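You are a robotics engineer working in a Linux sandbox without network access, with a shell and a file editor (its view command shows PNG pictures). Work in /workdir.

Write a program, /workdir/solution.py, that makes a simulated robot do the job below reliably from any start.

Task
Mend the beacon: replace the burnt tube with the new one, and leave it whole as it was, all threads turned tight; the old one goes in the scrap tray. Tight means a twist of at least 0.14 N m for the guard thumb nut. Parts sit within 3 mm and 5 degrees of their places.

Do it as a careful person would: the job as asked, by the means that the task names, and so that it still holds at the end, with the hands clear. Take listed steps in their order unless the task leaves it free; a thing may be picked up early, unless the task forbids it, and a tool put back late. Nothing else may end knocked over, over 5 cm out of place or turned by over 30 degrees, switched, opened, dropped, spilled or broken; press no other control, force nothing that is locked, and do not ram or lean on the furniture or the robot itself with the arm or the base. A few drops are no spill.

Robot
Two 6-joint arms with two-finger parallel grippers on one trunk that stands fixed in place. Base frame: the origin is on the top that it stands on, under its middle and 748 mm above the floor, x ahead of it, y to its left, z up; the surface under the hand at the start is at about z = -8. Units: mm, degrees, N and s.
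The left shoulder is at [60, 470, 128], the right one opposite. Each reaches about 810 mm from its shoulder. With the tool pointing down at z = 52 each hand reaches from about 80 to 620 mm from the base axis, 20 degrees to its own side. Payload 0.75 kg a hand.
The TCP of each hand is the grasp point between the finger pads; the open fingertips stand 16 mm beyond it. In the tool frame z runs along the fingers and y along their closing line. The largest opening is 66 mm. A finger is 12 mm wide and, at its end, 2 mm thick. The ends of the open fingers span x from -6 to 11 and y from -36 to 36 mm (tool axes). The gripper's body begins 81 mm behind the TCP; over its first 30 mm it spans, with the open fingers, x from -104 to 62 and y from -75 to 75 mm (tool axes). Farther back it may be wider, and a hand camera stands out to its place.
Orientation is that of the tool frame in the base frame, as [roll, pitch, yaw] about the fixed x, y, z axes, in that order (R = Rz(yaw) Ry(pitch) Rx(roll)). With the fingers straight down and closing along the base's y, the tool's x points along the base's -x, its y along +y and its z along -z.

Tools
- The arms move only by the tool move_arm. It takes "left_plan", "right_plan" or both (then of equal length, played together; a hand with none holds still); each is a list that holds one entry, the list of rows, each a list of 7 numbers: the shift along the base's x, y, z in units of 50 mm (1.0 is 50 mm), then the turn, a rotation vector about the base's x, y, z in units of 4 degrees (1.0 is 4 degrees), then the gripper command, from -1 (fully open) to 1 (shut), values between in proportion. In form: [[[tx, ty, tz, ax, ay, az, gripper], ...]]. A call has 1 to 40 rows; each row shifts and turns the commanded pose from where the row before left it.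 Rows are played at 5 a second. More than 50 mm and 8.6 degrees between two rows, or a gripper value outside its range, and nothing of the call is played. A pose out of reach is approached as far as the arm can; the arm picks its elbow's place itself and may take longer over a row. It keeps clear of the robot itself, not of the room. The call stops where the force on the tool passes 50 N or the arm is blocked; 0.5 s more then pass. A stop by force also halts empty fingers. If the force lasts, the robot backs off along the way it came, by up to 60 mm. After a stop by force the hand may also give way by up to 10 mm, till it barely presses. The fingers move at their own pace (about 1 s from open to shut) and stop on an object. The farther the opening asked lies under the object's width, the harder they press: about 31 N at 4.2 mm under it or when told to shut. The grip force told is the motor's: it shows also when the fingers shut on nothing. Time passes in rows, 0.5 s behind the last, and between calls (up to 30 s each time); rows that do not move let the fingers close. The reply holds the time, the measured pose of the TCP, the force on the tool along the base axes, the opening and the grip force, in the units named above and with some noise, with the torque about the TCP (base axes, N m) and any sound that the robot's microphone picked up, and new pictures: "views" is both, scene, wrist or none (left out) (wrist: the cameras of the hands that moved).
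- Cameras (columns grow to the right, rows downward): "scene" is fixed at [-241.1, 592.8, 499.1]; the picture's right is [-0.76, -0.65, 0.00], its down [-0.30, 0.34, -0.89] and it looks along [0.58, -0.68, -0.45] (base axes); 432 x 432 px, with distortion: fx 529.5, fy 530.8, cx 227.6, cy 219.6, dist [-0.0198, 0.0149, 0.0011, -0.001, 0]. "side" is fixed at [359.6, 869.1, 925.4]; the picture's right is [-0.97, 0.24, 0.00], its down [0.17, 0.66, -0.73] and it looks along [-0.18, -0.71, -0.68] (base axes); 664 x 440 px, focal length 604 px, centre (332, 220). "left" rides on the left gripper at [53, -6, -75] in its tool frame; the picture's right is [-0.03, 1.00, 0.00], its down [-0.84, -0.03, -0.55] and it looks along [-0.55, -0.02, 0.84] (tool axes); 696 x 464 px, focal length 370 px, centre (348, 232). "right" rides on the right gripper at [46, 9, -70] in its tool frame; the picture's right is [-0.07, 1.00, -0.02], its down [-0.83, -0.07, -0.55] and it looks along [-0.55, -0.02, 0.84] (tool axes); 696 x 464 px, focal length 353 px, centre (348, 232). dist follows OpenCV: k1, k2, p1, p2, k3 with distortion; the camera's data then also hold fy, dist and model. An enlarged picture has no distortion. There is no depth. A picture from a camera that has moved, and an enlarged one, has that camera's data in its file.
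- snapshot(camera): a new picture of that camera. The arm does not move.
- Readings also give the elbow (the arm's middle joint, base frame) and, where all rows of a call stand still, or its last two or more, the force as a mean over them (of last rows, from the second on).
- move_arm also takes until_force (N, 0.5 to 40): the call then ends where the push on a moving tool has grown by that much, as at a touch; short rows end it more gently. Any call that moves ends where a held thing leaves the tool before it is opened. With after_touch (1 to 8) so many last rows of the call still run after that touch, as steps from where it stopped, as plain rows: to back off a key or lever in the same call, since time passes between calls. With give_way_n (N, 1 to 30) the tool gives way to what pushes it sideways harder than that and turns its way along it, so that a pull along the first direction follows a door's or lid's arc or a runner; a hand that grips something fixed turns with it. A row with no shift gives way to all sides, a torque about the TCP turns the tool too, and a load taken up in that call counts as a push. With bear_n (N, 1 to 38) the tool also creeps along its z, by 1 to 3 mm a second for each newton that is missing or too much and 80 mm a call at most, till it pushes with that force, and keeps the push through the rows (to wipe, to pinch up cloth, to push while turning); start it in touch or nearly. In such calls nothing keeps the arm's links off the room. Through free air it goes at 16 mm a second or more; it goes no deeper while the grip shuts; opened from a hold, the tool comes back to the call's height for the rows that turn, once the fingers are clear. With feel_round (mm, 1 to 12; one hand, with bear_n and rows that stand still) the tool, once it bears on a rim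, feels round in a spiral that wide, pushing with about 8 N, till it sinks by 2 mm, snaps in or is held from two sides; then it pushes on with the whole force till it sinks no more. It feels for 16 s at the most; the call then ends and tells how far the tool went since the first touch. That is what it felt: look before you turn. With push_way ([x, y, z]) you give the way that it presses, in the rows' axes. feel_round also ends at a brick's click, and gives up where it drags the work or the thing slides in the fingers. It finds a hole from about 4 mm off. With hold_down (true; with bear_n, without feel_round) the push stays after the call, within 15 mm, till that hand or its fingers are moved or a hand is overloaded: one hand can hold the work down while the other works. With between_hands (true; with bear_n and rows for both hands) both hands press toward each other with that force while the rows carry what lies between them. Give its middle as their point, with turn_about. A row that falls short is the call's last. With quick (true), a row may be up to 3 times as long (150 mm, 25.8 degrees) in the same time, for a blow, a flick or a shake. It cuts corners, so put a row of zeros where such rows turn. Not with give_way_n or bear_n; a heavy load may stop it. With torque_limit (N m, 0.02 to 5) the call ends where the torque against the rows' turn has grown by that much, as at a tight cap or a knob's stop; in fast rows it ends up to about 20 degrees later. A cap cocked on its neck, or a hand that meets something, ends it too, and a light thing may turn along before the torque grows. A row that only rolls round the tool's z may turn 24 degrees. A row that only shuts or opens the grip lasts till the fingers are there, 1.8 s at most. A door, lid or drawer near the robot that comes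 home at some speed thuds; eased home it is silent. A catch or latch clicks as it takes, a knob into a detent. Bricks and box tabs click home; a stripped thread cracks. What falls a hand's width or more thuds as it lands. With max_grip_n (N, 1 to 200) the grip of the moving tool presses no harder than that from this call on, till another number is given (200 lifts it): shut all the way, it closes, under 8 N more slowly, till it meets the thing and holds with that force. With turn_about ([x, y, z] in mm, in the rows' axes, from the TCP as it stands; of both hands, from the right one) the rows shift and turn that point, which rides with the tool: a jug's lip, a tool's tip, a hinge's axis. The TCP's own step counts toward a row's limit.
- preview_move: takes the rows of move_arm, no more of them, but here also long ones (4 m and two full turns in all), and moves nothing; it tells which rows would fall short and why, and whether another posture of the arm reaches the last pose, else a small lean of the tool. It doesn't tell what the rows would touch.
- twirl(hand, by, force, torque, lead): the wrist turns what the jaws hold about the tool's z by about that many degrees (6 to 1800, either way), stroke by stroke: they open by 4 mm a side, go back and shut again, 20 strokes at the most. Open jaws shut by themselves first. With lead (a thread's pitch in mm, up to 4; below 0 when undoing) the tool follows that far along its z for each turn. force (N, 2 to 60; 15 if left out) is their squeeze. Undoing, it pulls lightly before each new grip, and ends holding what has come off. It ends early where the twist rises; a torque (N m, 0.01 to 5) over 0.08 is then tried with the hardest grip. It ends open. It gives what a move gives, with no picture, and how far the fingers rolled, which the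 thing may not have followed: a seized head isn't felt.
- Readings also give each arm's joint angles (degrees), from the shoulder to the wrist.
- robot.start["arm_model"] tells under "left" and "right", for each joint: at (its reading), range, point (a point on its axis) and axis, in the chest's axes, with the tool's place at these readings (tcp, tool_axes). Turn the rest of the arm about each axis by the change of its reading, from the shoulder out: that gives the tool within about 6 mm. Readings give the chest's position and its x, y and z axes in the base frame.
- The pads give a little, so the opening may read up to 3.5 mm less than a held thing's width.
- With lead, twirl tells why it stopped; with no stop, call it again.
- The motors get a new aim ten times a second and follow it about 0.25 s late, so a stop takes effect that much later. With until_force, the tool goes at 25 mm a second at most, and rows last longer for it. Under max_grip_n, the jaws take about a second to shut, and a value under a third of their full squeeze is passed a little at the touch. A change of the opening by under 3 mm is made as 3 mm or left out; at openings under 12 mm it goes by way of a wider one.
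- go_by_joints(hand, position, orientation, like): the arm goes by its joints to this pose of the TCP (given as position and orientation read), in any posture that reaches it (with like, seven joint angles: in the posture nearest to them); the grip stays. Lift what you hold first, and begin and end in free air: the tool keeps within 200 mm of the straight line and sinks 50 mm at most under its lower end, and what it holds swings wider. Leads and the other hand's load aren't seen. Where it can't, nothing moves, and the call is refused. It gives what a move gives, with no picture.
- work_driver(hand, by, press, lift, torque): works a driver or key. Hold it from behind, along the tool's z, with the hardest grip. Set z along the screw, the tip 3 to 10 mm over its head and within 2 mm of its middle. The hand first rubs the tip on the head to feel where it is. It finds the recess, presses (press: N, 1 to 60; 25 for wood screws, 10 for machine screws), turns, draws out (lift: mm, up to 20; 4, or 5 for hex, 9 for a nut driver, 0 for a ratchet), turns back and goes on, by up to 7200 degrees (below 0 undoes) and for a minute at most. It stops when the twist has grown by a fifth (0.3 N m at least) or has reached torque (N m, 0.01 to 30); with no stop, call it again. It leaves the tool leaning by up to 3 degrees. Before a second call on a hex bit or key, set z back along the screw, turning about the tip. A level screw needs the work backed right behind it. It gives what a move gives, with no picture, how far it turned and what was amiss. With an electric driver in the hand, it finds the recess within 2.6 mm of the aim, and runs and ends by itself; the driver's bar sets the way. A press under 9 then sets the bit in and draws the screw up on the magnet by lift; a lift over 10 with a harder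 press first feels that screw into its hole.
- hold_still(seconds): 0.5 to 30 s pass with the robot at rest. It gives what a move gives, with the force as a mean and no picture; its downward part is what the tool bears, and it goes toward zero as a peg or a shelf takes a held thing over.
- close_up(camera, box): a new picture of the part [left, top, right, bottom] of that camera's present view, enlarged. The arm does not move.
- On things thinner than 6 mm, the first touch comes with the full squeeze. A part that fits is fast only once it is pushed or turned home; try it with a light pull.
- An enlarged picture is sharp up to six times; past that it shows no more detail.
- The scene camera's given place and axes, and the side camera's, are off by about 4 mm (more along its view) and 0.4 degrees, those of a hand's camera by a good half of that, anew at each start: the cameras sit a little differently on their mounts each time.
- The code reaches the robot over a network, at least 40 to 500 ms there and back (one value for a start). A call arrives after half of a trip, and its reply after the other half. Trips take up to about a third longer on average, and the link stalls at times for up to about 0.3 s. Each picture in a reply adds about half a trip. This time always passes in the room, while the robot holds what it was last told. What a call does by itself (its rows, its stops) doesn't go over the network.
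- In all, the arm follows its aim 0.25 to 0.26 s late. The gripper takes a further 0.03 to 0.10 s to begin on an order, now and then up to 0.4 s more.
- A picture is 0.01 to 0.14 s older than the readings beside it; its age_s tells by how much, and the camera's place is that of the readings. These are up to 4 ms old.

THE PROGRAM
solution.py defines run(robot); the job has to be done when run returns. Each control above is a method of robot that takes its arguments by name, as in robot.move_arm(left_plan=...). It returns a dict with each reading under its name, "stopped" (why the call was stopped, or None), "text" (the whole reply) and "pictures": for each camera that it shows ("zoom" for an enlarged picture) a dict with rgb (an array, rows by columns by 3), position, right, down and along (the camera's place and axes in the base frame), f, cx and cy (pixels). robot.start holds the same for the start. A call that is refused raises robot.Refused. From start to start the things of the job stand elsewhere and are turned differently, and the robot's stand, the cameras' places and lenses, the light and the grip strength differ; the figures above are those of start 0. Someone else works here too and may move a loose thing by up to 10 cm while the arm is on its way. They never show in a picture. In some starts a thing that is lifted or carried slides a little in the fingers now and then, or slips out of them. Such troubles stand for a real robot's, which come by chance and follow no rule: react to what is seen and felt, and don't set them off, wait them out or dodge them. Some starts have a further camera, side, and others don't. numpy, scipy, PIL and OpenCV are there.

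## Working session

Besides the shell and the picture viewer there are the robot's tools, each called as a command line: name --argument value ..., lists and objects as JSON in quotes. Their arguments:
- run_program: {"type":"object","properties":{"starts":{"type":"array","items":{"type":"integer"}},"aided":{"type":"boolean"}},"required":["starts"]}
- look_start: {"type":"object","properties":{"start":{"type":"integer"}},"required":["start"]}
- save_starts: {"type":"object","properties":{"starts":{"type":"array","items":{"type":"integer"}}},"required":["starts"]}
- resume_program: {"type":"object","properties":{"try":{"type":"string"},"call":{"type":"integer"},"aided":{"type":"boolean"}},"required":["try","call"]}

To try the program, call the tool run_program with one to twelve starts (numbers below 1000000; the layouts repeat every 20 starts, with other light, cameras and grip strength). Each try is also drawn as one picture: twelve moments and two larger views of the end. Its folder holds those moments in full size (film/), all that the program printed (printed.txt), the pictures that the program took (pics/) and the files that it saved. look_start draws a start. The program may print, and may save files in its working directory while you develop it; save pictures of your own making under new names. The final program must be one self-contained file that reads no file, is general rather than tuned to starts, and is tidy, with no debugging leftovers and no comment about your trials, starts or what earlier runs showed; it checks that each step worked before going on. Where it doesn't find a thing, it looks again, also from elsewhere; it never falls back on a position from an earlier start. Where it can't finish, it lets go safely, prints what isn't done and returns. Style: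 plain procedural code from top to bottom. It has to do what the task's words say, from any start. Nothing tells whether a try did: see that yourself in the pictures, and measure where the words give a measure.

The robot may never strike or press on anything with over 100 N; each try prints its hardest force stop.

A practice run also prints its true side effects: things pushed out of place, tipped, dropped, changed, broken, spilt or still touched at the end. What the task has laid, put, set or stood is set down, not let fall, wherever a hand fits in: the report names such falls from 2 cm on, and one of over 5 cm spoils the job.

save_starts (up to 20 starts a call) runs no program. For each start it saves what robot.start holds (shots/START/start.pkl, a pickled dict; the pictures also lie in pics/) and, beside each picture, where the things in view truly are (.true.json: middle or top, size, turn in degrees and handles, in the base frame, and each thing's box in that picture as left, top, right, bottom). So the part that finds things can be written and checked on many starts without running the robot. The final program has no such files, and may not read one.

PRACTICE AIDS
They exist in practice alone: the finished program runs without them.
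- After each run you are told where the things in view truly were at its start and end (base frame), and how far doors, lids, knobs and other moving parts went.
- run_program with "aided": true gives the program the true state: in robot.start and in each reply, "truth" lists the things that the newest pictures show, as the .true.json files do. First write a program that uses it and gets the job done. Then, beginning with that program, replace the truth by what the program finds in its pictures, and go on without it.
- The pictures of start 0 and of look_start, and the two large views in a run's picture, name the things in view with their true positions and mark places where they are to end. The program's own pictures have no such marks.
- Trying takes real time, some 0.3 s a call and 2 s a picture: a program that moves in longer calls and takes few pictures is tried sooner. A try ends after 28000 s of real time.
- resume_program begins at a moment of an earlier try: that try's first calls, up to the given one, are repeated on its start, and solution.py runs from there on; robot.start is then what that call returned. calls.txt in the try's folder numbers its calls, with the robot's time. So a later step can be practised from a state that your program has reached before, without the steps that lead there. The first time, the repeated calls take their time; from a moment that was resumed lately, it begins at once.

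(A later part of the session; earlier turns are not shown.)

```bash
cd /workdir && cat src/p3* src/p4*
```

```text
# ---------------------------------------------------------------- pictures

def aim_camera(view, errors):
    """Give a view the camera's true pose."""
    p, R = corrected(view["hand"], view["read"], errors)
    view["C"] = p + R @ (view["mount"][0] + errors[9:12])
    view["R"] = R @ turn(errors[12:15]) @ view["mount"][1]
    view["fingers"] = dict(view["fingers"], p=p, R=R)
    return view


def look(hand):
    picture = call("snapshot", camera=hand)["pictures"][hand]
    p, R = read_pose(hand)
    axes = np.array([picture["right"], picture["down"], picture["along"]]).T
    view = dict(hand=hand, read=(p, R), fingers=fingers(p, R, opening(hand)),
                mount=(R.T @ (picture["position"] - p), R.T @ Rotation.from_matrix(axes).as_matrix()),
                image=cv2.GaussianBlur(picture["rgb"].astype(np.float32), (0, 0), 0.8),
                f=picture["f"], centre=np.array([picture["cx"], picture["cy"]]) - 0.5)
    return aim_camera(view, S["errors"][hand])


def project(view, points):
    seen = (points - view["C"]) @ view["R"]
    return seen[..., :2] / np.maximum(seen[..., 2:], 1e-3) * view["f"] + view["centre"]


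def at_height(view, pixel, z):
    ray = view["R"] @ np.r_[(pixel - view["centre"]) / view["f"], 1]
    return view["C"] + ray * (z - view["C"][2]) / ray[2]


def in_view(view, pixels):
    return ((pixels > 2) & (pixels < np.array(view["image"].shape[1::-1]) - 3)).all(-1)


def sample(image, pixels):
    """The image's values at any array of pixels."""
    flat = np.zeros((pixels.size // 2048 + 1, 1024, 2), np.float32)
    flat.flat[:pixels.size] = pixels.clip(-9, 9999).ravel()
    values = cv2.remap(image, flat, None, cv2.INTER_LINEAR, borderMode=cv2.BORDER_REPLICATE)
    values = values.reshape((-1,) + image.shape[2:])[:pixels.size // 2]
    return values.reshape(pixels.shape[:-1] + image.shape[2:])


def hues(view):
    """Red over green and green over blue, as logarithms."""
    return -np.diff(np.log(cv2.GaussianBlur(view["image"], (0, 0), 1) + 8))


def bare_table(view):
    """1 where the picture has the table's colour."""
    if "table" not in view:
        alike = norm(hues(view) - S["table hue"][view["hand"]]) < 0.085
        light = view["image"].mean(-1)
        alike &= light > 45
        alike &= light > 0.5 * np.median(light[alike] if alike.any() else 0)
        view["table"] = cv2.medianBlur(alike.astype(np.uint8), 5).astype(np.float32)
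    return view["table"]


def plain(view):
    """Where the picture is white or grey."""
    return norm(hues(view) - S["table hue"][view["hand"]] - [0.16, 0.14]) < 0.13


def redness(view):
    hue = hues(view) - S["table hue"][view["hand"]]
    return np.float32((hue[..., 0] > 0.6) & (hue[..., 1] < 0.6))


def blobs(mask, least):
    """The pixels of each patch in a mask, the largest first."""
    count, labels, stats, _ = cv2.connectedComponentsWithStats(mask.astype(np.uint8))
    order = sorted(range(1, count), key=lambda i: -stats[i, cv2.CC_STAT_AREA])
    return [np.argwhere(labels == i)[:, ::-1] for i in order if stats[i, cv2.CC_STAT_AREA] > least]


# ---------------------------------------------------------- fitting shapes

def hidden(t, points, camera, margin):
    """Which points a thing hides from a camera."""
    points, camera = to_local(t, points), to_local(t, camera)
    result = np.zeros(len(points), bool)
    for s in t["shape"][0]:
        if s["opaque"]:
            a = points @ s["planes"][:, :3].T + s["planes"][:, 3] - margin
            b = s["planes"] @ np.r_[camera, 1] - margin
            crossing = a / np.where(abs(a - b) < 1e-9, 1e-9, a - b)
            enters = np.where(a > b, crossing, 0).max(1, initial=0)
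            result |= enters < np.where(a <= b, crossing, 1).min(1, initial=1)
    return result


def edges(view, t, others=()):
    """The edges of a thing that a view should show."""
    solids, creases = t["shape"]
    camera, found = to_local(t, view["C"]), list(creases)
    for s in solids:
        if s["seen"]:
            ahead = unit(s["points"].mean(0) - camera)
            across = unit(np.cross(ahead, [0.6, 0.1, 0.2]))
            seen = (s["points"] - camera) @ np.array([across, np.cross(ahead, across), ahead]).T
            flat = (1000 * seen[:, :2] / np.maximum(seen[:, 2:], 1)).astype(np.float32)
            rim = cv2.convexHull(flat, clockwise=True, returnPoints=False)[:, 0]
            found.append(outline(s["points"][rim], s["step"], s["shade"]))
    E = np.vstack(found)
    E = np.c_[to_world(t, E[:, :3]), E[:, 3:6] @ t["R"].T, E[:, 6]]
    E = E[~hidden(t, E[:, :3], view["C"], -0.3)]
    for other in others:
        E = E[~hidden(other, E[:, :3], view["C"], 0.7)]
    return E


def shown(view, t, others=()):
    """The share of a thing's edges that is in the picture and clear of the fingers and of other things."""
    pixels = project(view, edges(view, t, [*others, view["fingers"]])[:, :3])
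    return in_view(view, pixels).sum() / max(len(edges(view, t)), 1)


def edge_pixels(view, E):
    pixels = project(view, E[:, :3])
    along = unit(project(view, E[:, :3] + 0.2 * E[:, 3:6]) - pixels)
    return pixels, along[:, ::-1] * [-1, 1]


def gain_for(t):
    """The clear lens has faint edges."""
    return 2 if t.get("kind") == "lens" else 1


def match_edges(view, E, reach, gain=1):
    """For each edge point: itself, its pixel and normal, the way to the picture's edge, a weight."""
    E = E[in_view(view, project(view, E[:, :3]))]
    pixels, normals = edge_pixels(view, E)
    steps = np.arange(-reach - 1.5, reach + 1.6, 0.5)
    across = pixels[:, None] + steps[:, None] * normals[:, None]
    along = (normals[:, ::-1] * [1.5, -1.5])[:, None]
    profile = sum(sample(view["image"], across + k * along) for k in (-1, 0, 1)) / 3
    change = gain * (profile[:, 2:] - profile[:, :-2])
    slope, steps = norm(change), steps[2:-2]
    before, here, after = slope[:, :-2], slope[:, 1:-1], slope[:, 2:]
    peak = (here >= before) & (here > after) & (change[:, 1:-1].sum(-1) * E[:, 6:] <= 0)
    merit = peak * np.sqrt(np.clip(here - 3, 0, 40)) * np.exp(-(steps / reach) ** 2)
    best = np.arange(len(E)), merit.argmax(1)
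    found = merit[best] > 0
    finer = 0.25 * (before - after)[best] / np.minimum((before - 2 * here + after)[best], -1e-6)
    weights = np.clip((here[best] - 3) / 6, 0, 1) * found
    return E[:, :3], pixels, normals, steps[best[1]] + finer * found, weights


def robust_step(J, misses, weights, spread, x, sigma):
    """A least-squares step that discounts stray edges and keeps x within about sigma."""
    step = np.zeros(len(x))
    for _ in range(4):
        w = 0.3 * weights / (spread + (misses - J @ step) ** 2 / spread) ** 2
        step = np.linalg.solve(J.T @ (J * w[:, None]) + np.diag(1 / sigma ** 2),
                               J.T @ (w * misses) - x / sigma ** 2)
    return step


def moved(t, x):
    return dict(t, p=t["p"] + x[:3], R=turn(x[3:6]) @ t["R"])


def fit(views, t, sigma, others=(), reaches=(6, 4, 3, 2, 2)):
    """Shift and turn a thing, by about sigma, onto its edges. "match" is the share found."""
    sigma, x = np.maximum(sigma, 1e-3), np.zeros(6)
    for reach in reaches:
        now, rows = moved(t, x), []
        for view in views:
            E = edges(view, now, [*others, view["fingers"]])
            points, _, normals, misses, weights = match_edges(view, E, reach, gain_for(t))
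            seen = (points - view["C"]) @ view["R"]
            slope = np.c_[normals, -(normals * seen[:, :2]).sum(1) / seen[:, 2]]
            slope = slope * view["f"] / seen[:, 2:] @ view["R"].T
            rows.append(np.c_[slope, np.radians(np.cross(points - now["p"], slope)), misses, weights])
        rows = np.vstack(rows)
        J, misses, weights = rows[:, :6], rows[:, 6], rows[:, 7]
        step = robust_step(J, misses, weights, reach / 2, x, sigma)
        x += step
    return dict(moved(t, x), match=weights @ (abs(misses - J @ step) < 1) / max(len(rows), 40))


def best_match(things):
    return max(filter(None, things), default=None, key=lambda t: t["match"])


def edge_field(view, gain=1):
    """The direction of the edges round each pixel, as a doubled angle."""
    if ("field", gain) not in view:
        gx, gy = cv2.Sobel(view["image"], -1, 1, 0) * gain / 8, cv2.Sobel(view["image"], -1, 0, 1) * gain / 8
        xx, xy, yy = (gx * gx).sum(2), (gx * gy).sum(2), (gy * gy).sum(2)
        field = np.dstack([xx - yy, 2 * xy]) / (xx + yy + 30)[..., None]
        view["field", gain] = cv2.GaussianBlur(field, (0, 0), 1.5)
    return view["field", gain]


def search(view, guesses, span, sigma, others=(), tries=4):
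    """Slide each guess over a span in x, y and z, and fit the likeliest places."""
    step = 3 * norm(guesses[0]["p"] - view["C"]) / view["f"]
    ticks = [np.arange(-int(s / step), int(s / step) + 1) * step for s in span]
    shifts = np.stack(np.meshgrid(*ticks), -1).reshape(-1, 3)
    likely = []
    for t in guesses:
        E = edges(view, t, others)
        E = E[::max(1, len(E) // 90)]
        nx, ny = edge_pixels(view, E)[1].T
        pixels = project(view, E[:, :3] + shifts[:, None])
        agreement = (sample(edge_field(view, gain_for(t)), pixels) * np.c_[nx * nx - ny * ny, 2 * nx * ny]).sum(-1)
        score = (agreement * in_view(view, pixels)).sum(1) / max(len(E), 1)
        for _ in range(tries):
            best = shifts[score.argmax()]
            likely.append((score.max(), dict(t, p=t["p"] + best)))
            score[norm(shifts - best) < 2.5 * step] = -1
    likely.sort(key=lambda pair: -pair[0])
    return best_match(fit([view], t, sigma, others) for _, t in likely[:tries])


def spun(t, angles):
    return [dict(t, R=yawed(angle) @ t["R"]) for angle in angles]


def raised(t, by):
    return dict(t, p=t["p"] + UP * by)


# --------------------------------------------------- the table and its map

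CELL = 5
GRID = np.stack(np.meshgrid(np.arange(-200, 700, CELL), np.arange(-650, 700, CELL), 0.0,
                            indexing="ij"), -1)[:, :, 0]
HOME = {"left": np.array([330.0, 380, 330]), "right": np.array([310.0, -330, 330])}


def table_height():
    return S["level"] - BASE_HEIGHT * S["size"]


def cells(points):
    index = np.round((points[..., :2] - GRID[0, 0, :2]) / CELL).astype(int)
    return np.clip(index, 0, np.array(GRID.shape[:2]) - 1)


def body(t):
    return to_world(t, np.vstack([s["points"] for s in t["shape"][0]]))


def footprint(points):
    """The cells under a convex body."""
    rim = cv2.convexHull(cells(points)[:, ::-1].astype(np.int32))
    return cv2.fillConvexPoly(np.zeros(GRID.shape[:2], np.uint8), rim, 1) > 0


def distance_from(mask):
    return ndimage.distance_transform_edt(~mask) * CELL


def slope_leaflet(heights, table):
    """The leaflet is a wide board that leans back from a straight foot; bare table may show beneath it."""
    foot = ndimage.binary_opening(heights > 0, np.ones((12, 1))) & np.roll(S["top"], 1, 0) & (GRID[..., 0] > 100)
    inner = GRID[foot & (distance_from(~table) > 20)]
    lines = [(abs((inner @ yawed(yaw))[:, 0] - x).clip(0, 12).sum(), yaw, x)
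             for yaw in range(-40, 41) for x in range(100, 700, 4)]
    _, yaw, x = min(lines)
    depth, along, _ = np.moveaxis(GRID @ yawed(yaw) - [x, 0, 0], -1, 0)
    ends = np.sort(along[foot & (abs(depth) < 15)])
    ends = max(np.split(ends, np.flatnonzero(np.diff(ends) > 110) + 1), key=len)
    if len(ends) * CELL > 180:
        board = (depth > -15) & (depth < 210) & (along > ends[0] - 10) & (along < ends[-1] + 10)
        heights[board] = np.maximum(0, 8 + 1.6 * depth[board])


def carve(views):
    """Map the heights of all that is not known by name: what hides the bare table is solid."""
    heights = np.full(GRID.shape[:2], 300.0)
    for view in views:
        for z in range(288, -1, -12):
            pixels = project(view, GRID + UP * (table_height() + z))
            empty = in_view(view, pixels) & (sample(bare_table(view), pixels) > 0.9)
            heights[empty] = np.minimum(heights[empty], z)
    heights = ndimage.median_filter(heights, 3)
    for t in S["things"].values():
        heights[distance_from(footprint(body(t))) < 18] = 0
    patches = ndimage.label(ndimage.binary_opening(heights == 0, iterations=2))[0]
    S["top"] = patches == patches[tuple(cells(S["base"]["p"]))]
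    table = footprint(GRID[S["top"]])
    heights[~table & (GRID[..., 0] > 200)] = 600  # walls
    slope_leaflet(heights, table)
    heights[(GRID[..., 0] < 30) & (abs(GRID[..., 1]) < 350)] = 0  # round the mast there is only air
    S["fixed"] = heights


def height_map(but=()):
    """How high things stand over the table, leaving out those named."""
    heights = S["fixed"].copy()
    x, y = GRID[..., 0], GRID[..., 1]
    heights[np.hypot(x, y) < 60] = 110  # the mast's foot
    heights[(x < 25) & (abs(y) < 30)] = 600  # and its pole
    for name, t in S["things"].items():
        for s in t["shape"][0] if name not in but else ():
            points = to_world(t, s["points"])
            under = footprint(points)
            heights[under] = np.maximum(heights[under], points[:, 2].max() - table_height())
    return heights


def hand_points(p, R, width):
    """Points all over the hand, but for its fingertips."""
    tip, middle, root = finger_sections(width)
    finger = np.vstack([*np.linspace(tip, middle, 7)[1:], root])
    return p + np.vstack([finger, finger * [1, -1, 1], HAND_POINTS]) @ R.T


def crowding(heights, p, R, width):
    """0 where the hand has room to spare, growing as it comes near things or into them."""
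    points = hand_points(p, R, width)
    total = 0
    for spread, weight in ((0, 1), (8, 0.3), (18, 0.05)):
        near = (points + hoop(spread, 0, count=6)[:, None]).reshape(-1, 3)
        depth = heights[tuple(cells(near).T)] + table_height() + 5 - near[:, 2]
        total += weight * np.clip(depth.max(), 0, 20)
    return total


def hardship(hand, heights, p, R, width=66):
    return strain(hand, p, R) + crowding(heights, p, R, width)


def facing(target, R, distance, aside=0):
    """Where the TCP has to be for its camera to show a target clear of the fingers."""
    return target - R @ (CAMERA + distance * unit(np.array([-0.36, aside, 0.93])))


def survey(shift=0):
    """Look over the whole table from above with both hands."""
    for hand in HANDS:
        p, R = pose(hand)
        move(hand, [p[0] - 20, p[1], 330], R)
    views = []
    for hand, side in zip(HANDS, (1, -1)):
        for x, y, lean in ((320, 200, 10), (210, 110, 10), (90, 100, 0), (90, 170, 22), (220, 240, 15)):
            move(hand, [x, side * (y + shift), 330], down(180, -lean), 45)
            views.append(look(hand))
        move(hand, HOME[hand], down(180), 45)
        views.append(look(hand))
        seen = np.vstack([hues(v)[v["image"].mean(-1) > 60] for v in views if v["hand"] == hand])
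        counts = ndimage.gaussian_filter(np.histogram2d(*seen.T, 100, [[-1, 1], [-1, 1]])[0], 1)
        common = np.argwhere((counts == ndimage.maximum_filter(counts, 7)) & (counts > 0.2 * counts.max()))
        S["table hue"][hand] = min(common, key=sum) / 50 - 0.99  # the bluest common colour
    return views


# ------------------------------------------------------------- calibration

def whole_beacon(p, R):
    return dict(thing("base", p, R), shape=assembly(S["fitted"]))


def sight_beacon(views):
    """Find the whole beacon by its amber dome; give the views that agree on it, each with its fit."""
    found = []
    for view in views:
        hue = hues(view)
        amber = ndimage.binary_closing((hue[..., 0] > 0.3) & (hue[..., 1] > 0.7), iterations=4)
        for blob in blobs(amber, 400)[:3]:
            guess = whole_beacon(at_height(view, blob.mean(0), 75) - UP * 45, np.eye(3))
            t = search(view, spun(guess, range(-180, 0, 9)), [20, 20, 0], [9, 9, 15, 3, 3, 5],
                       [view["fingers"]])
            if t["match"] > 0.5 and shown(view, t) > 0.4:
                found.append((view, t))
    if not found:
        return []
    best = max(found, key=lambda pair: pair[1]["match"] * shown(*pair))[1]
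    found = [(view, t if t["R"][:, 0] @ best["R"][:, 0] > 0 else dict(t, R=t["R"] @ yawed(180)))
             for view, t in found]
    return [(view, t) for view, t in found
            if norm(t["p"] - best["p"]) < 90 and t["R"][:, 0] @ best["R"][:, 0] > 0.97]


def calibrate(sightings):
    """Find both arms' errors, and the beacon's place and size, from views of it and of the fingers."""
    def unpack(x):
        base = dict(whole_beacon(x[30:33], yawed(x[33])), size=1 + x[34])
        return dict(left=x[:15], right=x[15:30]), base

    def misses(x, pairs):
        errors, base = unpack(x)
        result = []
        for view, on_base, points, targets, normals, _ in pairs:
            aim_camera(view, errors[view["hand"]])
            pixels = project(view, to_world(base if on_base else view["fingers"], points))
            result.append(((targets - pixels) * normals).sum(1))
        return np.concatenate(result)

    arm_sigma = [1.5, 1.5, 1.5, 3, 3, 3, 1, 1, 1, 2.2, 2.2, 2.2, 0.2, 0.2, 0.2]
    sigma = np.array(arm_sigma * 2 + [1e4, 1e4, 1e4, 1e4, 0.03])
    x = np.r_[np.zeros(30), sightings[-1][1]["p"], heading(sightings[-1][1]["R"][:, 0]), 0]
    fits = [(view, True, dict(t)) for view, t in sightings]
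    for view in S["finger views"]:
        fits.append((view, False, fit([dict(view, fingers=NOTHING)], view["fingers"], [3, 3, 3, 0, 0, 0],
                                      reaches=(14, 10, 6, 4, 3, 2))))
    for reach, spreads in ((3, (50, 10, 3, 1)), (3, (1, 1)), (2, (0.7, 0.7))):
        pairs = []
        for view, on_base, t in fits:
            E = edges(view, t, [view["fingers"]] * on_base)
            points, pixels, normals, way, weights = match_edges(view, E, reach)
            pairs.append((view, on_base, to_local(t, points), pixels + normals * way[:, None], normals, weights))
        weights = np.concatenate([pair[-1] for pair in pairs])
        for spread in spreads:
            now = misses(x, pairs)
            J = np.array([now - misses(x + nudge, pairs) for nudge in np.eye(len(x)) / 1000]).T * 1000
            x += robust_step(J, now, weights * max(spread, 1) ** 2, spread, x, sigma)
        left = misses(x, pairs)
        errors, base = unpack(x)
        fits = [(view, on_base, base if on_base else view["fingers"]) for view, on_base, _ in fits]
    S.update(errors=errors, size=base["size"], base=base, level=base["p"][2])
    S["things"]["base"] = base
    return np.mean(abs(left[weights > 0]) < 1)


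def close_sightings(hand, count):
    """See the beacon from near by, in postures as unlike one another as there is room for."""
    heights, target = height_map(), S["base"]["p"] + UP * 20
    home = heading(SHOULDER[hand] - target)
    turns = [leaning(lean, home + side) @ down(yaw) for lean in (0, 15, 30, 45)
             for side in (-60, -30, 0, 30, 60) for yaw in home + np.arange(-100, 101, 25)]
    poses = [(facing(target, R, distance), R) for R in turns for distance in (215, 270)]
    poses = [(p, R) for p, R in poses if p[2] > target[2] + 125 and hardship(hand, heights, p, R) == 0]
    postures = np.array([joints_for(hand, *pair) for pair in poses]).reshape(-1, 6) * [1, 2, 2, 1.5, 1.5, 0.6]
    chosen = [postures[:, 1].argmax()] if poses else []
    while 0 < len(chosen) < count:
        chosen.append(norm(postures[:, None] - postures[chosen]).min(1).argmax())
    sightings = []
    for i in sorted(set(chosen), key=lambda i: postures[i, 5]):
        if not sightings:
            move(hand, (poses[i][0] + HOME[hand] * [1, 1, 1.3]) / 2, down(180), 45)
        move(hand, *poses[i], 40)
        view = look(hand)
        t = search(view, [S["base"]], [20, 20, 0], [9, 9, 9, 3, 3, 3], [view["fingers"]])
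        sightings.append((view, t))
    move(hand, (pose(hand)[0] + HOME[hand] * [1, 1, 1.3]) / 2, down(180), 45)
    move(hand, HOME[hand], down(180), 45)
    return [(view, t) for view, t in sightings if t["match"] > 0.45]


def take_bearings():
    """Survey the table, calibrate the arms on the beacon and give the views."""
    views = survey()
    sightings = sight_beacon(views)
    if not sightings:
        views += survey(60)
        sightings = sight_beacon(views)
    if not sightings:
        raise RuntimeError("the beacon was not found")
    S["finger views"] = views[2::3]
    calibrate(sightings)
    carve([aim_camera(view, S["errors"][view["hand"]]) for view in views])
    sightings = [(view, S["base"]) for view, _ in sightings]
    S["main"] = min(HANDS, key=lambda hand: norm(SHOULDER[hand] - S["base"]["p"]))
    for hand in HANDS:
        closer = close_sightings(hand, 6 if hand == S["main"] else 4)
        sightings += closer
        views += [view for view, _ in closer]
    if calibrate(sightings) < 0.6:
        raise RuntimeError("the views of the beacon do not agree")
    arrow = [sum(sample(view["image"], project(view, to_world(S["base"], [0, y, 0]))).sum()
                 for view, _ in sightings) for y in (-43.5, 43.5)]
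    if arrow[1] > arrow[0]:  # the base's -y is the side with the white arrow
        S["base"]["R"] = S["base"]["R"] @ yawed(180)
    return [aim_camera(view, S["errors"][view["hand"]]) for view in views]
```

```bash
cd /workdir && cat src/p5*
```

```text
# ------------------------------------------------------------ holding parts

# For each part: the fingertips' height on it, its width there, the squeeze.
GRIPS = {"guard": (79.5, 22.7, 25), "dome": (46, 54.3, 15), "lens": (36, 46.3, 15),
         "ring": (4, 40.3, 15), "nut": (6, 20.7, 20), "tube": (7, 23.7, 20)}


def holds(hand, kind):
    return -4.5 < opening(hand) - GRIPS[kind][1] * S["size"] < 2.5


def gap_for(kind):
    return min(66, GRIPS[kind][1] * S["size"] + (9 if kind == "nut" else 14))


def waist_of(t):
    """The point of a part that comes between the pads."""
    return UP * (GRIPS[t["kind"]][0] + 5)


def carried(hand):
    """The thing in a hand, where it is now."""
    (p, R), t = pose(hand), S["held"][hand]
    return dict(t, p=p + R @ t["p"], R=R @ t["R"])


def note_hold(hand, t, hand_pose=None):
    p, R = hand_pose or pose(hand)
    S["held"][hand] = dict(t, p=R.T @ (t["p"] - p), R=R.T @ t["R"])


def begin_hold(hand, name, t, hand_pose=None):
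    """The fingers have taken a round thing and brought its axis into the plane between them."""
    S["things"].pop(name, None)
    note_hold(hand, dict(t, name=name), hand_pose)
    t = S["held"][hand]
    axis, waist = t["R"][:, 2], waist_of(t)
    gripped = to_world(t, waist) * [1, 0, 1]
    t["R"] = turn(np.degrees(np.cross(axis, unit(axis * [1, 0, 1])))) @ t["R"]
    t["p"] = t["p"] + gripped - to_world(t, waist)


def watch_hold(hand):
    """Break off if the fingers have lost their part, and note where that was."""
    if hand in S["held"] and opening(hand) < 0.6 * GRIPS[S["held"][hand]["kind"]][1]:
        t = carried(hand)
        del S["held"][hand]
        S["things"][t["name"]] = resting(t["kind"], t["p"])[0][0]
        raise Slipped


def measure_hold(hand, view, keyed=False):
    """See how the part lies in the fingers now; keyed: also where its stripe is."""
    t = carried(hand)
    swivel = 3 * (t["kind"] == "guard")
    seen = fit([view], t, [2, 2, 2, 0.5, 0.5, swivel])
    if seen["match"] < 0.8:
        waist, R = to_world(t, waist_of(t)), pose(hand)[1]
        tips = [turn(R[:, 1] * angle) for angle in range(-12, 13, 4)]
        guesses = [dict(t, p=waist + tip @ (t["p"] - waist), R=tip @ t["R"]) for tip in tips]
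        slid = search(view, guesses, [5, 5, 6], [2, 2, 2, 2, 2, swivel], [view["fingers"]], 8)
        seen = slid if slid["match"] > seen["match"] + 0.15 else seen
    if seen["match"] > 0.35:
        note_hold(hand, keyed and by_stripe(view, seen) or seen)


def pose_to_put(hand, goal):
    """The hand's pose that brings what it holds to a goal."""
    R = goal["R"] @ S["held"][hand]["R"].T
    return goal["p"] - R @ S["held"][hand]["p"], R


def levels_along(hand, heights, route):
    """How high the TCP has to be, point by point along a route of poses, to clear what is below."""
    points = np.vstack([hand_points(0, np.eye(3), opening(hand)), TIP])
    if hand in S["held"]:
        points = np.vstack([points, body(S["held"][hand])])
    corners, levels = [np.r_[p, joints_for(hand, p, R)] for p, R in route], []
    for stop in np.linspace(corners[:-1], corners[1:], 24 // (len(route) - 1)).reshape(-1, 9):
        around = points @ chain(hand, stop[3:])[1].T
        levels.append((heights[tuple(cells(stop[:3] + around).T)] - around[:, 2]).max() + table_height() + 10)
    return np.array(levels)


def plan_route(hand, p, R):
    """The stages of a way to a pose: no higher than it takes, and round what is too tall."""
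    heights, highest = ndimage.maximum_filter(height_map(), 5), table_height() + 240
    start = pose(hand)
    halfway = chain(hand, (joints(hand) + joints_for(hand, p, R)) / 2)[1]
    best = (np.inf, None, None)
    for aside in (0, 60, -60, 130, -130):
        corner = (start[0] + p) / 2 + unit(np.cross(p - start[0], UP)) * aside, halfway
        route = [start, corner, (p, R)] if aside else [start, (p, R)]
        cost = 2 + strain(hand, *corner) if aside else 0
        if cost < best[0]:
            levels = levels_along(hand, heights, route)
            best = min(best, (cost + (levels > highest).sum(), route, levels), key=lambda way: way[0])
    level = max(min(start[0][2], p[2]), min(best[2].max(), highest))
    stages = [(np.r_[at[:2], level], turned) for at, turned in best[1]]
    return stages[int(level < start[0][2] + 3):len(stages) - (level < p[2] + 3)] + [(p, R)]


def pose_to_take(t):
    """The hand's pose on an upright part, with the camera on the part's -y side."""
    R = t["R"] @ down(-90)
    return to_world(t, UP * GRIPS[t["kind"]][0]) - R @ TIP, R


def travel(hand, p, R):
    """Go to a pose. On meeting something, go back and try once more, slowly and from higher up."""
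    step = 12 if crowding(S["fixed"], p, R, opening(hand)) > 10 else 30
    for _ in range(2):
        for stage in plan_route(hand, p, R):
            before = pose(hand)
            stopped = move(hand, *stage, step)
            if "left the tool" in stopped:
                stopped = move(hand, *stage, step)
            if collided(stopped):
                break
            mend_aim(hand, lead_of(hand))
        else:
            return
        step = 10
        move(hand, *before, step)
        rise(hand, 50)
    raise RuntimeError("an arm met something on its way")


def go_home(hand):
    if norm(pose(hand)[0] - HOME[hand]) > 30:
        travel(hand, HOME[hand], down(180))


def take_turn(hand, width):
    """Clear the table's middle for one hand, and open it."""
    go_home("right" if hand == "left" else "left")
    if S["width"][hand] != width:
        grip(hand, width)


def close_on(hand, name, t, p, R):
    """Go down to a thing and grip it; tell whether the fingers have it."""
    above = (pose(hand)[0] - p) @ UP
    settle(hand, p + UP * above, R, 2, 3)
    lower(hand, p + UP * 8, R, 12)
    short = lower(hand, p, R)
    if short < 5:
        settle(hand, p + UP * short, R, 1.2, 3)
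        grip(hand, 0, GRIPS[t["kind"]][2])
        if holds(hand, t["kind"]):
            begin_hold(hand, name, t)
            return True
    let_go(hand, t)
    return False


def let_go(hand, t):
    """Open the fingers round a thing and rise clear of it."""
    S["held"].pop(hand, None)
    ease(hand)
    grip(hand, gap_for(t["kind"]))
    p, R = pose(hand)
    move(hand, p + UP * 12, R, 6)
    move(hand, np.r_[p[:2], body(t)[:, 2].max() + 45], R)


def free_room(heights, top):
    """For each cell: its distance from all that a part of some height has to keep off, and how hemmed in it is."""
    brink = distance_from(~S["top"] & (GRID[..., 0] < 30)) < 40
    room = distance_from((heights > 0) | brink | (S["ceiling"] < top + 15))
    by_tall = 110 - distance_from(height_map(but=S["things"]) > 100)
    return room, by_tall.clip(0) + 0.6 * (GRID[..., 0] - 300).clip(0)


def parking_place(hand):
    """A clear place for the part in a hand, near the beacon and out of the hands' way."""
    heights, kind = height_map(), S["held"][hand]["kind"]
    top = body(thing(kind, np.zeros(3), np.eye(3)))[:, 2].max()
    by_tube = norm(GRID - S["things"].get("new tube", S["base"])["p"]) < 0.7 * top
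    room, hemmed = free_room(heights + by_tube, top)
    spare = room - GRIPS[kind][1] / 2 - 30 * (kind == "guard")
    cost = norm(GRID - S["base"]["p"]) - 4 * np.minimum(spare, 35) + 1e4 * (spare < 12) + 1.5 * hemmed
    cost += 0.5 * abs(norm((GRID - SHOULDER[hand])[..., :2]) - 370)
    best = (np.inf, None)
    for i in np.argsort(cost[::3, ::3], axis=None)[:250]:
        place, spent = GRID[::3, ::3].reshape(-1, 3)[i] + UP * table_height(), cost[::3, ::3].flat[i]
        for yaw in (0, 30, -30, 60, -60, 90, -90) if spent < best[0] else ():
            t = thing(kind, place, yawed(heading(carried(hand)["R"][:, 0]) + yaw))
            p, R = pose_to_put(hand, t)
            trouble = hardship(hand, heights, p, R, gap_for(kind)) + strain(hand, p + UP * 70, R)
            trouble += max(0, 15 - room[tuple(cells(body(t)).T)].min())
            best = min(best, (spent + 50 * trouble + 0.3 * abs(yaw), t), key=lambda pair: pair[0])
    return best[1]


def set_down(hand, goal):
    """Stand what the hand holds on the table."""
    p, R = pose_to_put(hand, goal)
    travel(hand, p + UP * 22, R)
    measure_hold(hand, look(hand))
    p, R = pose_to_put(hand, goal)
    lower(hand, p + UP * 6, R, 8)
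    lower(hand, p - UP * 2, R, 2.5)
    t = carried(hand)
    S["things"][t["name"]] = dict(goal, p=np.r_[t["p"][:2], goal["p"][2]])
    let_go(hand, t)


# ------------------------------------------------------------ finding things

# How a part can rest on the table: its tilt and the height of its origin.
RESTS = {"tube": ((0, 11.3), (103, 20.1), (37, 12)), "guard": ((0, 0), (112.7, 49.4), (102, 38.6)),
         "dome": ((0, 0), (95.7, 33.2)), "lens": ((0, 0), (90, 23.15)), "ring": ((0, 0), (87, 19.6)),
         "nut": ((0, 0), (90, 10.35))}
LEAST_MATCH = {**dict.fromkeys(RESTS, 0.55), "tube": 0.5, "lens": 0.5}


def set_fitted(parts):
    S["fitted"] = parts
    S["base"] = S["things"]["base"] = dict(S["base"], shape=assembly(parts))


def follow_base(view, others=(), span=15):
    """Bring the base's place up to date; tell whether the view shows it."""
    others = [*others, *map(carried, S["held"])]
    sigma = [3, 3, 0.7 if view["hand"] == S["main"] else 3, 0, 0, 3]
    guess = dict(S["base"], p=np.r_[S["base"]["p"][:2], S["level"]])
    t = fit([view], guess, sigma, others)
    if t["match"] < 0.7:
        turns = 6 * np.arange(-(span // 9), span // 9 + 1)
        elsewhere = search(view, spun(guess, turns), [span, span, 0], sigma, others)
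        t = elsewhere if elsewhere["match"] > t["match"] + 0.1 else t
    block, rest = dict(t, shape=([BLOCK], [])), dict(t, shape=(t["shape"][0][1:], []))
    rim = fit([view], block, [1, 1, 3, 0, 0, 1], [rest, *others], (5, 3, 2, 2))
    seen = t["match"] > 0.5 or t["match"] > 0.3 and t["match"] + rim["match"] > 1.05
    if seen:
        S["base"] = S["things"]["base"] = t
    return seen


def outlooks(hand, target, distance, aside=0):
    """Poses that show a target, the easiest first."""
    heights, home = height_map(), heading(SHOULDER[hand] - target)
    found = []
    for yaw in (0, 60, -60, 120, -120):
        turns = [leaning(lean, home) @ down(home + yaw) for lean in (0, 15, -15, 30, 45)]
        poses = [(facing(target, R, distance + more, aside), R) for more in (0, 50) for R in turns]
        costs = [strain(hand, p, R) + crowding(heights, p - UP * 10, R, 66) for p, R in poses]
        found.append((min(costs), poses[np.argmin(costs)]))
    found.sort(key=lambda pair: pair[0])
    return [outlook for cost, outlook in found if cost < found[0][0] + 3]


def find_base(hand):
    for outlook in outlooks(hand, S["base"]["p"], 340):
        travel(hand, *outlook)
        if follow_base(look(hand), span=120):
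            return
    raise RuntimeError("the beacon's base was not found")


def approach_base(hand, p, R, top=0):
    """See where the beacon is now and hover clear above it, over a pose on it; give the view."""
    before = S["base"]
    hanging = pose(hand)[0][2] - body(carried(hand))[:, 2].min() if hand in S["held"] else 16
    over = np.r_[p[:2], max(body(before)[:, 2].max(), top) + hanging + 16]
    sideways, _, ahead = (np.r_[p[:2], before["p"][2]] - over) @ R - CAMERA
    for _ in range(3):
        heights, (at, facing_R) = height_map(), along_with(before, S["base"], over, R)
        places = [at + facing_R[:, 0] * max(0, sideways + 0.36 * ahead) * share for share in (1, 0.5, 0)]
        travel(hand, min(places, key=lambda place: hardship(hand, heights, place, facing_R)), facing_R)
        view = look(hand)
        if follow_base(view):
            move(hand, *along_with(before, S["base"], over, R), 20)
            return view
        find_base(hand)
    raise RuntimeError("the beacon's base was not found")


def sight_on_beacon(hand, kind, x, grasp):
    """The part as it is seen in its seat or caught above it, or None."""
    take_turn(hand, gap_for(kind))
    view = approach_base(hand, *grasp(seated(kind, x)), body(seated(kind, x))[:, 2].max())
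    t = seated(kind, x)
    sigma = [1.5, 1.5, 1.5, 1, 1, 2 * (kind == "guard")]
    for height in [0, 3, 6] if kind == "nut" else [0]:
        seen = fit([view], raised(t, height), sigma)
        if seen["match"] > 0.6:
            return seen
    guesses = [raised(t, height) for height in np.arange(0, CATCHES[kind][0][0] + 3, 3)]
    seen = search(view, guesses, [6, 6, 0], [2, 2, 3, 3, 3, sigma[5]])
    return seen if seen["match"] > 0.5 else None


def resting(kind, place, over=0):
    """For each way in which a part can rest on the table, or at a height over it: guesses of it round a place."""
    ways = []
    for angle, height in RESTS[kind]:
        t = thing(kind, np.r_[place[:2], table_height() + (over + height) * S["size"]], turn([angle, 0, 0]))
        guesses = spun(t, range(0, 360, 15) if angle else range(0, 180, 10) if kind == "guard" else [0])
        ways.append([dict(u, p=u["p"] - (body(u).mean(0) - u["p"]) * [0.7, 0.7, 0]) for u in guesses])
    return ways


def merit(view, t):
    """What a sighting is worth: less where it is partly hidden, or has a part lie that was set down standing."""
    fallen = tilt(t["R"]) > 10 and t["kind"] != "tube"
    return t["match"] * shown(view, t) ** 0.3 * (1 - 0.2 * fallen)


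def search_rests(view, kind, place, span, over=0):
    """The best fit of a part that rests in any way near a place."""
    fits = [search(view, guesses, [span, span, 0], sigma_for(guesses[0])) for guesses in resting(kind, place, over)]
    return max(fits, key=lambda t: merit(view, t))


def sigma_for(t):
    return [4, 4, 1.5, 3, 3, 8] if tilt(t["R"]) > 5 else [4, 4, 1.5, 0.3, 0.3, 8 * (t["kind"] == "guard")]


def table_round(view, place, radius):
    """The share of a circle that shows the bare table."""
    return sample(bare_table(view), project(view, place + hoop(radius, 0))).mean()


def sight_tube(views):
    """The new tube: a small white thing on the bare table. Or None."""
    found = []
    for view in views:
        table, light = bare_table(view), view["image"].mean(-1)
        white = plain(view) & (light > 0.9 * (light * table).sum() / (table.sum() + 1))
        for blob in blobs(ndimage.binary_opening(white, iterations=2), 60):
            place = at_height(view, blob.mean(0), table_height() + 18)
            pixel = norm(place - view["C"]) / view["f"]
            alone = table_round(view, place, 45)
            if len(blob) * pixel ** 2 < 3500 and alone > 0.45 and pixel < 2:
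                t = search_rests(view, "tube", place, 20)
                found.append(dict(t, merit=t["match"] * shown(view, t) * alone ** 0.5))
    return max(found, default=None,
               key=lambda t: sum(u["merit"] ** 4 for u in found if norm(u["p"] - t["p"]) < 20) + t["merit"])


def sight_tray(views, near=None):
    """The rectangle that covers the most red and the least bare table; "match" tells how well."""
    red, clear = np.zeros((2,) + GRID.shape[:2], np.float32)
< truncated lines 348-374 >
...) if key not in (name, "tray")]
    heights = height_map(but=[name, "tray"])
    to_open_table = distance_from(heights == 0)
    steps = 60 * np.arange(-round(radius / 60), round(radius / 60) + 1)
    middle = np.r_[(0.3 * t["p"] + 0.7 * body(t).mean(0))[:2], table_height()]
    for place in middle + box(steps, steps, (0,)):
        near = norm(place - middle) < radius + 30 and norm(place - view["C"]) < 520
        corners = project(view, place + hoop(25, 0, count=4))
        if not (near and to_open_table[tuple(cells(place))] < 55 and in_view(view, corners).any()):
            continue
        on_base = (abs(to_local(S["base"], place)[:2]) < [110, 80]).all()
        for over in (0, BASE_HEIGHT)[:1 + on_base]:
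            u = search_rests(view, t["kind"], place, 32, over)
            foot = np.r_[body(u).mean(0)[:2], table_height()]
            if over:
                free = abs(heights[tuple(cells(foot))] - over) < 4
            else:
                free = (to_open_table[tuple(cells(body(u)).T)].mean() < 8
                        and table_round(view, foot, norm((body(u) - foot)[:, :2]).max() + 15) > 0.3)
            if free and u["match"] > LEAST_MATCH[t["kind"]] and shown(view, u, others) > 0.5:
                found.append(dict(u, merit=merit(view, u) * (0.9 if over else 1)))
    return found


def look_closely(hand, name):
    """A loose part as it is seen from near by, or None. A weak sighting counts once a second view agrees."""
    t, weak = S["things"][name], []
    for outlook in outlooks(hand, body(t).mean(0), 250 if t["kind"] == "guard" else 200)[:3]:
        travel(hand, *outlook)
        view = look(hand)
        seen = max(filter(None, [see(view, t), *scour(view, name, 0)]), default=None, key=lambda u: merit(view, u))
        if seen and (seen["match"] > 0.7 or any(norm(body(seen).mean(0) - middle) < 4 for middle in weak)):
            return seen
        if not seen and not weak:
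            break
        weak += [body(seen).mean(0)] if seen else []
    return None


def find(hand, name):
    """Look for a loose part where it was, then round there, then all over the table."""
    last, tried = S["things"][name], []
    take_turn(hand, 66)
    seen = look_closely(hand, name)
    for outlook in outlooks(hand, last["p"], 330)[:3] + [None]:
        if seen:
            break
        travel(hand, *outlook or (HOME[hand], down(180)))
        views = [look(hand)] if outlook else survey()
        hints = [hint for view in views for hint in scour(view, name, 150 if outlook else 600)]
        for _ in range(2 if outlook else 8):
            hints = [t for t in hints if all(norm(body(t).mean(0) - middle) > 15 for middle in tried)]
            if hints and not seen:
                S["things"][name] = max(hints, key=lambda t: t["merit"])
                tried.append(body(S["things"][name]).mean(0))
                seen = look_closely(hand, name)
        S["things"][name] = last
    if not seen:
        raise RuntimeError(f"the {name} was not found")
    if name == "guard" and seen["R"][:, 0] @ last["R"][:, 0] < 0:  # it looks the same from either side
        seen = dict(seen, R=seen["R"] @ yawed(180))
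    S["things"][name] = seen
    return seen


# -------------------------------------------------------- standing parts up

def side_grip(t, skew, camera, sideways=0):
    """The hand's pose aslant on a part. skew: between the fingers and its axis; sideways: about its axis."""
    top = heading(t["R"][:, 2])
    R = turn(t["R"][:, 2] * sideways) @ leaning(tilt(t["R"]) - skew, top) @ down(top + camera)
    along = waist_of(t) + UP * 0.2 * max(0, skew - 77 + 8 * (camera == 0))
    return to_world(t, along) - R @ (TIP - [0, 0, 3.5]), R


def side_grips(name, hands):
    """Ways to take a part aslant, the best first: cost, hand, pose. The first hand is preferred."""
    t, heights, ways = S["things"][name], height_map(but=[name]), []
    tall, upright = waist_of(t)[2] > 30, tilt(t["R"]) < 10
    for skew in (45, 55, 70, 80, 90) if tilt(t["R"]) > 60 else (0, 17, 35):
        for camera in (180, 0):
            cannot_stand = skew > (55 if camera else 45) + 15 * tall
            for sideways in range(0, 360, 30) if upright else (0, 20, -20):
                p, R = side_grip(t, skew, camera, sideways)
                failures = sum(norm(p - at) < 20 and norm(turn_vector(R @ turned.T)) < 18 for at, turned in S["failed"])
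                awkward = 1.5 * cannot_stand + abs(tilt(t["R"]) - skew) / 100 + 1.5 * abs(R[2, 1]) + 0.3 * (camera == 0)
                for hand in hands:
                    cost = hardship(hand, heights, p, R, gap_for(t["kind"])) + strain(hand, p + UP * 50, R)
                    ways.append((cost + awkward + failures ** 2 + 0.3 * (hand != hands[0]), hand, p, R))
    return sorted(ways, key=lambda way: way[0])


def pick_up(name, hands):
    """Lift a part with a slanting grip; give the hand that has it, or None."""
    t = S["things"][name]
    _, hand, p, R = side_grips(name, hands)[0]
    take_turn(hand, gap_for(t["kind"]))
    travel(hand, p + UP * (33 + GRIPS[t["kind"]][1] / 2), R)
    view = look(hand)
    seen = see(view, t) or fit([view], t, sigma_for(t))
    if seen["match"] < 0.35 or not close_on(hand, name, seen, p + to_world(seen, waist_of(t))
                                            - to_world(t, waist_of(t)), R):
        S["failed"].append((p, R))
        return None
    rise(hand, 25, 10)
    measure_hold(hand, look(hand))
    return hand


def standing_place(hand, user):
    """Where and how a hand can stand its part for the hand that will use it, or else lay it ready for that."""
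    heights, held = height_map(), S["held"][hand]
    kind, back = held["kind"], -held["R"][2]  # towards the wrist, in the part's frame
    room, hemmed = free_room(heights, 65)
    room -= norm(to_local(held, body(held))[:, :2]).max()
    cost = 0.3 * norm(GRID - S["base"]["p"]) - 4 * np.minimum(room, 50) + 1e4 * (room < 15) + hemmed
    for arm in {hand, user}:
        cost += (norm((GRID - SHOULDER[arm])[..., :2]) - 370) ** 2 / 120
    best = (np.inf, None)
    for angle, height in RESTS[kind][:2]:
        possible = angle or back[2] > 0.51 - waist_of(held)[2] / 200
        for i in np.argsort(cost[::4, ::4], axis=None)[:100] if possible else ():
            place = GRID[::4, ::4].reshape(-1, 3)[i] + UP * (table_height() + height * S["size"])
            spent = cost[::4, ::4].flat[i] + 50 * strain(user, place + UP * 90, down(180)) + angle
            for towards in range(0, 360, 20) if spent < best[0] else ():
                t = thing(kind, place, leaning(-angle, towards) @ yawed(towards - heading(back)))
                uses = [(hand, *pose_to_put(hand, t))] + [(user, *side_grip(t, 55, 180))] * (angle > 0)
                trouble = sum(strain(arm, p, R) + strain(arm, p + UP * 60, R) for arm, p, R in uses)
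                if spent + 50 * trouble < best[0]:
                    trouble += sum(crowding(heights, p, R, gap_for(kind)) for _, p, R in uses)
                    swing = abs(joints_for(*uses[0]) - joints(hand))[3:].sum()
                    best = min(best, (spent + 50 * trouble + 0.1 * swing, t), key=lambda pair: pair[0])
    return best[1]


def put_aside(hand):
    upright = S["held"][hand]["kind"] != "tube" and S["held"][hand]["R"][2, 2] < -0.95
    set_down(hand, parking_place(hand) if upright else standing_place(hand, hand))


def hemmed_in(hand, name):
    """Tell whether a standing part is much easier to take aslant, or with the other hand, than from above."""
    t, heights = S["things"][name], height_map(but=[name])
    effort = min(hardship(hand, heights, *pose_to_take(u), gap_for(t["kind"])) for u in spun(t, range(0, 360, 15)))
    return effort > 4 and side_grips(name, HANDS)[0][0] < effort - 3


def stand_up(user, name):
    """Find a loose part and have it stand where a hand can take it from above."""
    hands = sorted(HANDS, key=lambda hand: hand != user)
    for _ in range(10):
        upright = tilt(S["things"][name]["R"]) < 10
        t = find(user if upright else side_grips(name, hands)[0][1], name)
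        if tilt(t["R"]) < 10 and not hemmed_in(user, name):
            return t
        try:
            hand = pick_up(name, hands)
            if hand:
                set_down(hand, standing_place(hand, user))
        except Slipped:
            continue
    raise RuntimeError(f"the {name} could not be stood up")


# ------------------------------------------------ taking off and putting on

# The heights over its seat at which a part can catch on its way down, and at which it is past that.
CATCHES = {"guard": [(68, 50), (16.7, 0)], "dome": [(60, 45), (3.9, 0)], "lens": [(50, 40), (18, 0)],
           "ring": [(47, 38), (16, 0)], "nut": [(14.5, 6.6)], "tube": [(11.3, 7)]}


def take(hand, name, grasp):
    """Pick up a standing part, turning the hand about it if that gives more room; tell whether that worked."""
    t, heights = S["things"][name], height_map(but=[name])
    kind, keyed = t["kind"], t["kind"] in ("tube", "guard")
    if t["p"][2] < S["level"] - 10 and hemmed_in(hand, name):
        return False
    take_turn(hand, gap_for(kind))

    def effort(yaw):
        poses = [grasp(*spun(t, [yaw]))] + [grasp(*spun(raised(seated(kind), 20), [yaw]))] * keyed
        return sum(hardship(hand, heights, p, R, gap_for(kind)) for p, R in poses) + abs(yaw) / 30

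    yaw = min(range(-180, 180, 15), key=effort)
    p, R = grasp(*spun(t, [yaw]))
    travel(hand, np.r_[p[:2], body(t)[:, 2].max() + 36], R)
    seen = see(look(hand), t)
    if not seen:
        return False
    turned, = spun(seen, [yaw])
    if not close_on(hand, name, seen if keyed else turned, *grasp(turned)):
        return False
    rise(hand, 25, 10)
    return True


def unwedge(hand, name):
    """A part that came off inside the one over it stays on the table when that is set aside."""
    outer = COVERS[COVERS.index(name) + 1]
    t = find(hand, outer)
    if take(hand, outer, pose_to_take):
        S["things"][name] = thing(name, t["p"], t["R"])
        set_down(hand, parking_place(hand))


def lift_off(hand, name, t):
    """Grip a part on the beacon and lift it clear, centred so as not to drag the next; tell whether that worked."""
    p, R = pose_to_take(dict(t, R=S["base"]["R"]))
    if not close_on(hand, name, t, p, R):
        if "match" not in t and name != "guard":  # it was neither seen nor felt
            unwedge(hand, name)
        return False
    set_fitted([part for part in S["fitted"] if part[0] != name])
    p = p + np.clip(0.7 * (S["base"]["p"] - t["p"]), -2, 2) * [1, 1, 0]
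    lower(hand, p + UP * 20, R, 7, UP)
    lower(hand, p + UP * (CATCHES[name][0][0] + 12) * S["size"], R, 20, UP)
    return True


def take_off(hand, name, x=0, grasp=pose_to_take, loosen=lift_off):
    """Take a part off the beacon and park it; if it falls on the way, pick it up again."""
    kind = name.split()[-1]
    for _ in range(6):
        try:
            t = sight_on_beacon(hand, kind, x, grasp)
            if not t and name in S["things"]:
                set_fitted([part for part in S["fitted"] if part != (kind, x)])
                stand_up(hand, name)
                taken = take(hand, name, grasp)
            else:
                taken = loosen(hand, name, t or seated(kind, x))
            if taken:
                set_down(hand, parking_place(hand))
                S["things"][name] = see(look(hand), S["things"][name]) or find(hand, name)
                return
        except Slipped:
            grip(hand, gap_for(kind))
            rise(hand, 30)
    raise RuntimeError(f"the {name} did not come off")


def line_up(hand, kind, height, x, aside):
    """Bring a part down to just over a height above its seat; give the pose that seats it."""
    p, R = pose_to_put(hand, seated(kind, x))
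    move(hand, p + UP * (height + (28 if kind == "nut" else 10)), R, 15)  # a nut would hide its stud
    view = look(hand)
    measure_hold(hand, view, kind == "tube")
    follow_base(view, span=6)
    p, R = pose_to_put(hand, seated(kind, x))
    p = p + aside
    for attempt in range(8):  # joints at rest move in jerks, so a miss is mended by coming down anew
        move(hand, *by_wrist(hand, p + UP * (height + 10), R), 12)
        lower(hand, p + UP * (height + 2.5), R, 2.5)
        askew = turn_vector(R @ pose(hand)[1].T) * [0.3, 0.3, 1 if kind == "guard" else 0.1]
        if max(norm(miss(hand, p, R)[:2]), norm(askew)) < 0.55 + 0.05 * attempt + 0.8 * (height > 30):
            break
    return p, R


def sink(hand, p, R, height):
    """Lower a part to a height above its seat; tell whether it is then seen to be about there."""
    if lower(hand, p + UP * (height - 2), R, 2.5) > 5 and S["held"][hand]["kind"] == "nut":
        play(hand, [row(hand)] * 2, bear_n=3, feel_round=4, push_way=[0, 0, -1])
        mend_aim(hand, S["play"][hand].mean(0))
    measure_hold(hand, look(hand))
    t = carried(hand)
    return t["p"][2] < seated(t["kind"])["p"][2] + height + 2.2 and norm(miss(hand, p, R)[:2]) < 8


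def seat(hand, kind, x):
    """Lower the part in the hand onto the beacon, past all that it could catch on; tell whether that worked."""
    approach_base(hand, *pose_to_put(hand, seated(kind, x)))
    S["heard"], axis = "", S["held"][hand]["R"][:, 2]
    for catch, past in np.array(CATCHES[kind]) * S["size"]:
        for aside in [0, 0, *hoop(1.2, 0, count=4)]:
            if sink(hand, *line_up(hand, kind, catch, x, aside), past):
                break
            ease(hand)
            rise(hand, 10, 7)
            if norm(S["held"][hand]["R"][:, 2] - axis) > 0.14:  # it has swivelled between the fingers
                return False
        else:
            return False
    if kind == "tube":
        push_home(hand)
    return True


def put_on(hand, name, x=0, grasp=pose_to_take):
    """Fetch a part and set it in its seat, until it is seen to sit there."""
    kind = name.split()[-1]
    known = kind != "tube"
    for _ in range(7):
        if not known and kind == "tube":
            ready_tube()
        elif not known:
            stand_up(hand, name)
        known = False
        try:
            if not take(hand, name, grasp):
                continue
            if not seat(hand, kind, x):
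                put_aside(hand)
                continue
            S["things"][name] = carried(hand)
            let_go(hand, S["things"][name])
        except Slipped:
            rise(hand, 30)
        set_fitted(S["fitted"] + [(kind, x)])
        t = sight_on_beacon(hand, kind, x, grasp)
        if t:
            S["things"][name], known = t, True
            off = t["p"] - seated(kind, x)["p"]
            if norm(off[:2]) < 3 and off[2] < (9 if kind == "nut" else 2.8) and tilt(t["R"]) < 5:
                del S["things"][name]
                return
        set_fitted(S["fitted"][:-1])
    raise RuntimeError(f"the {name} could not be put in its seat")
```

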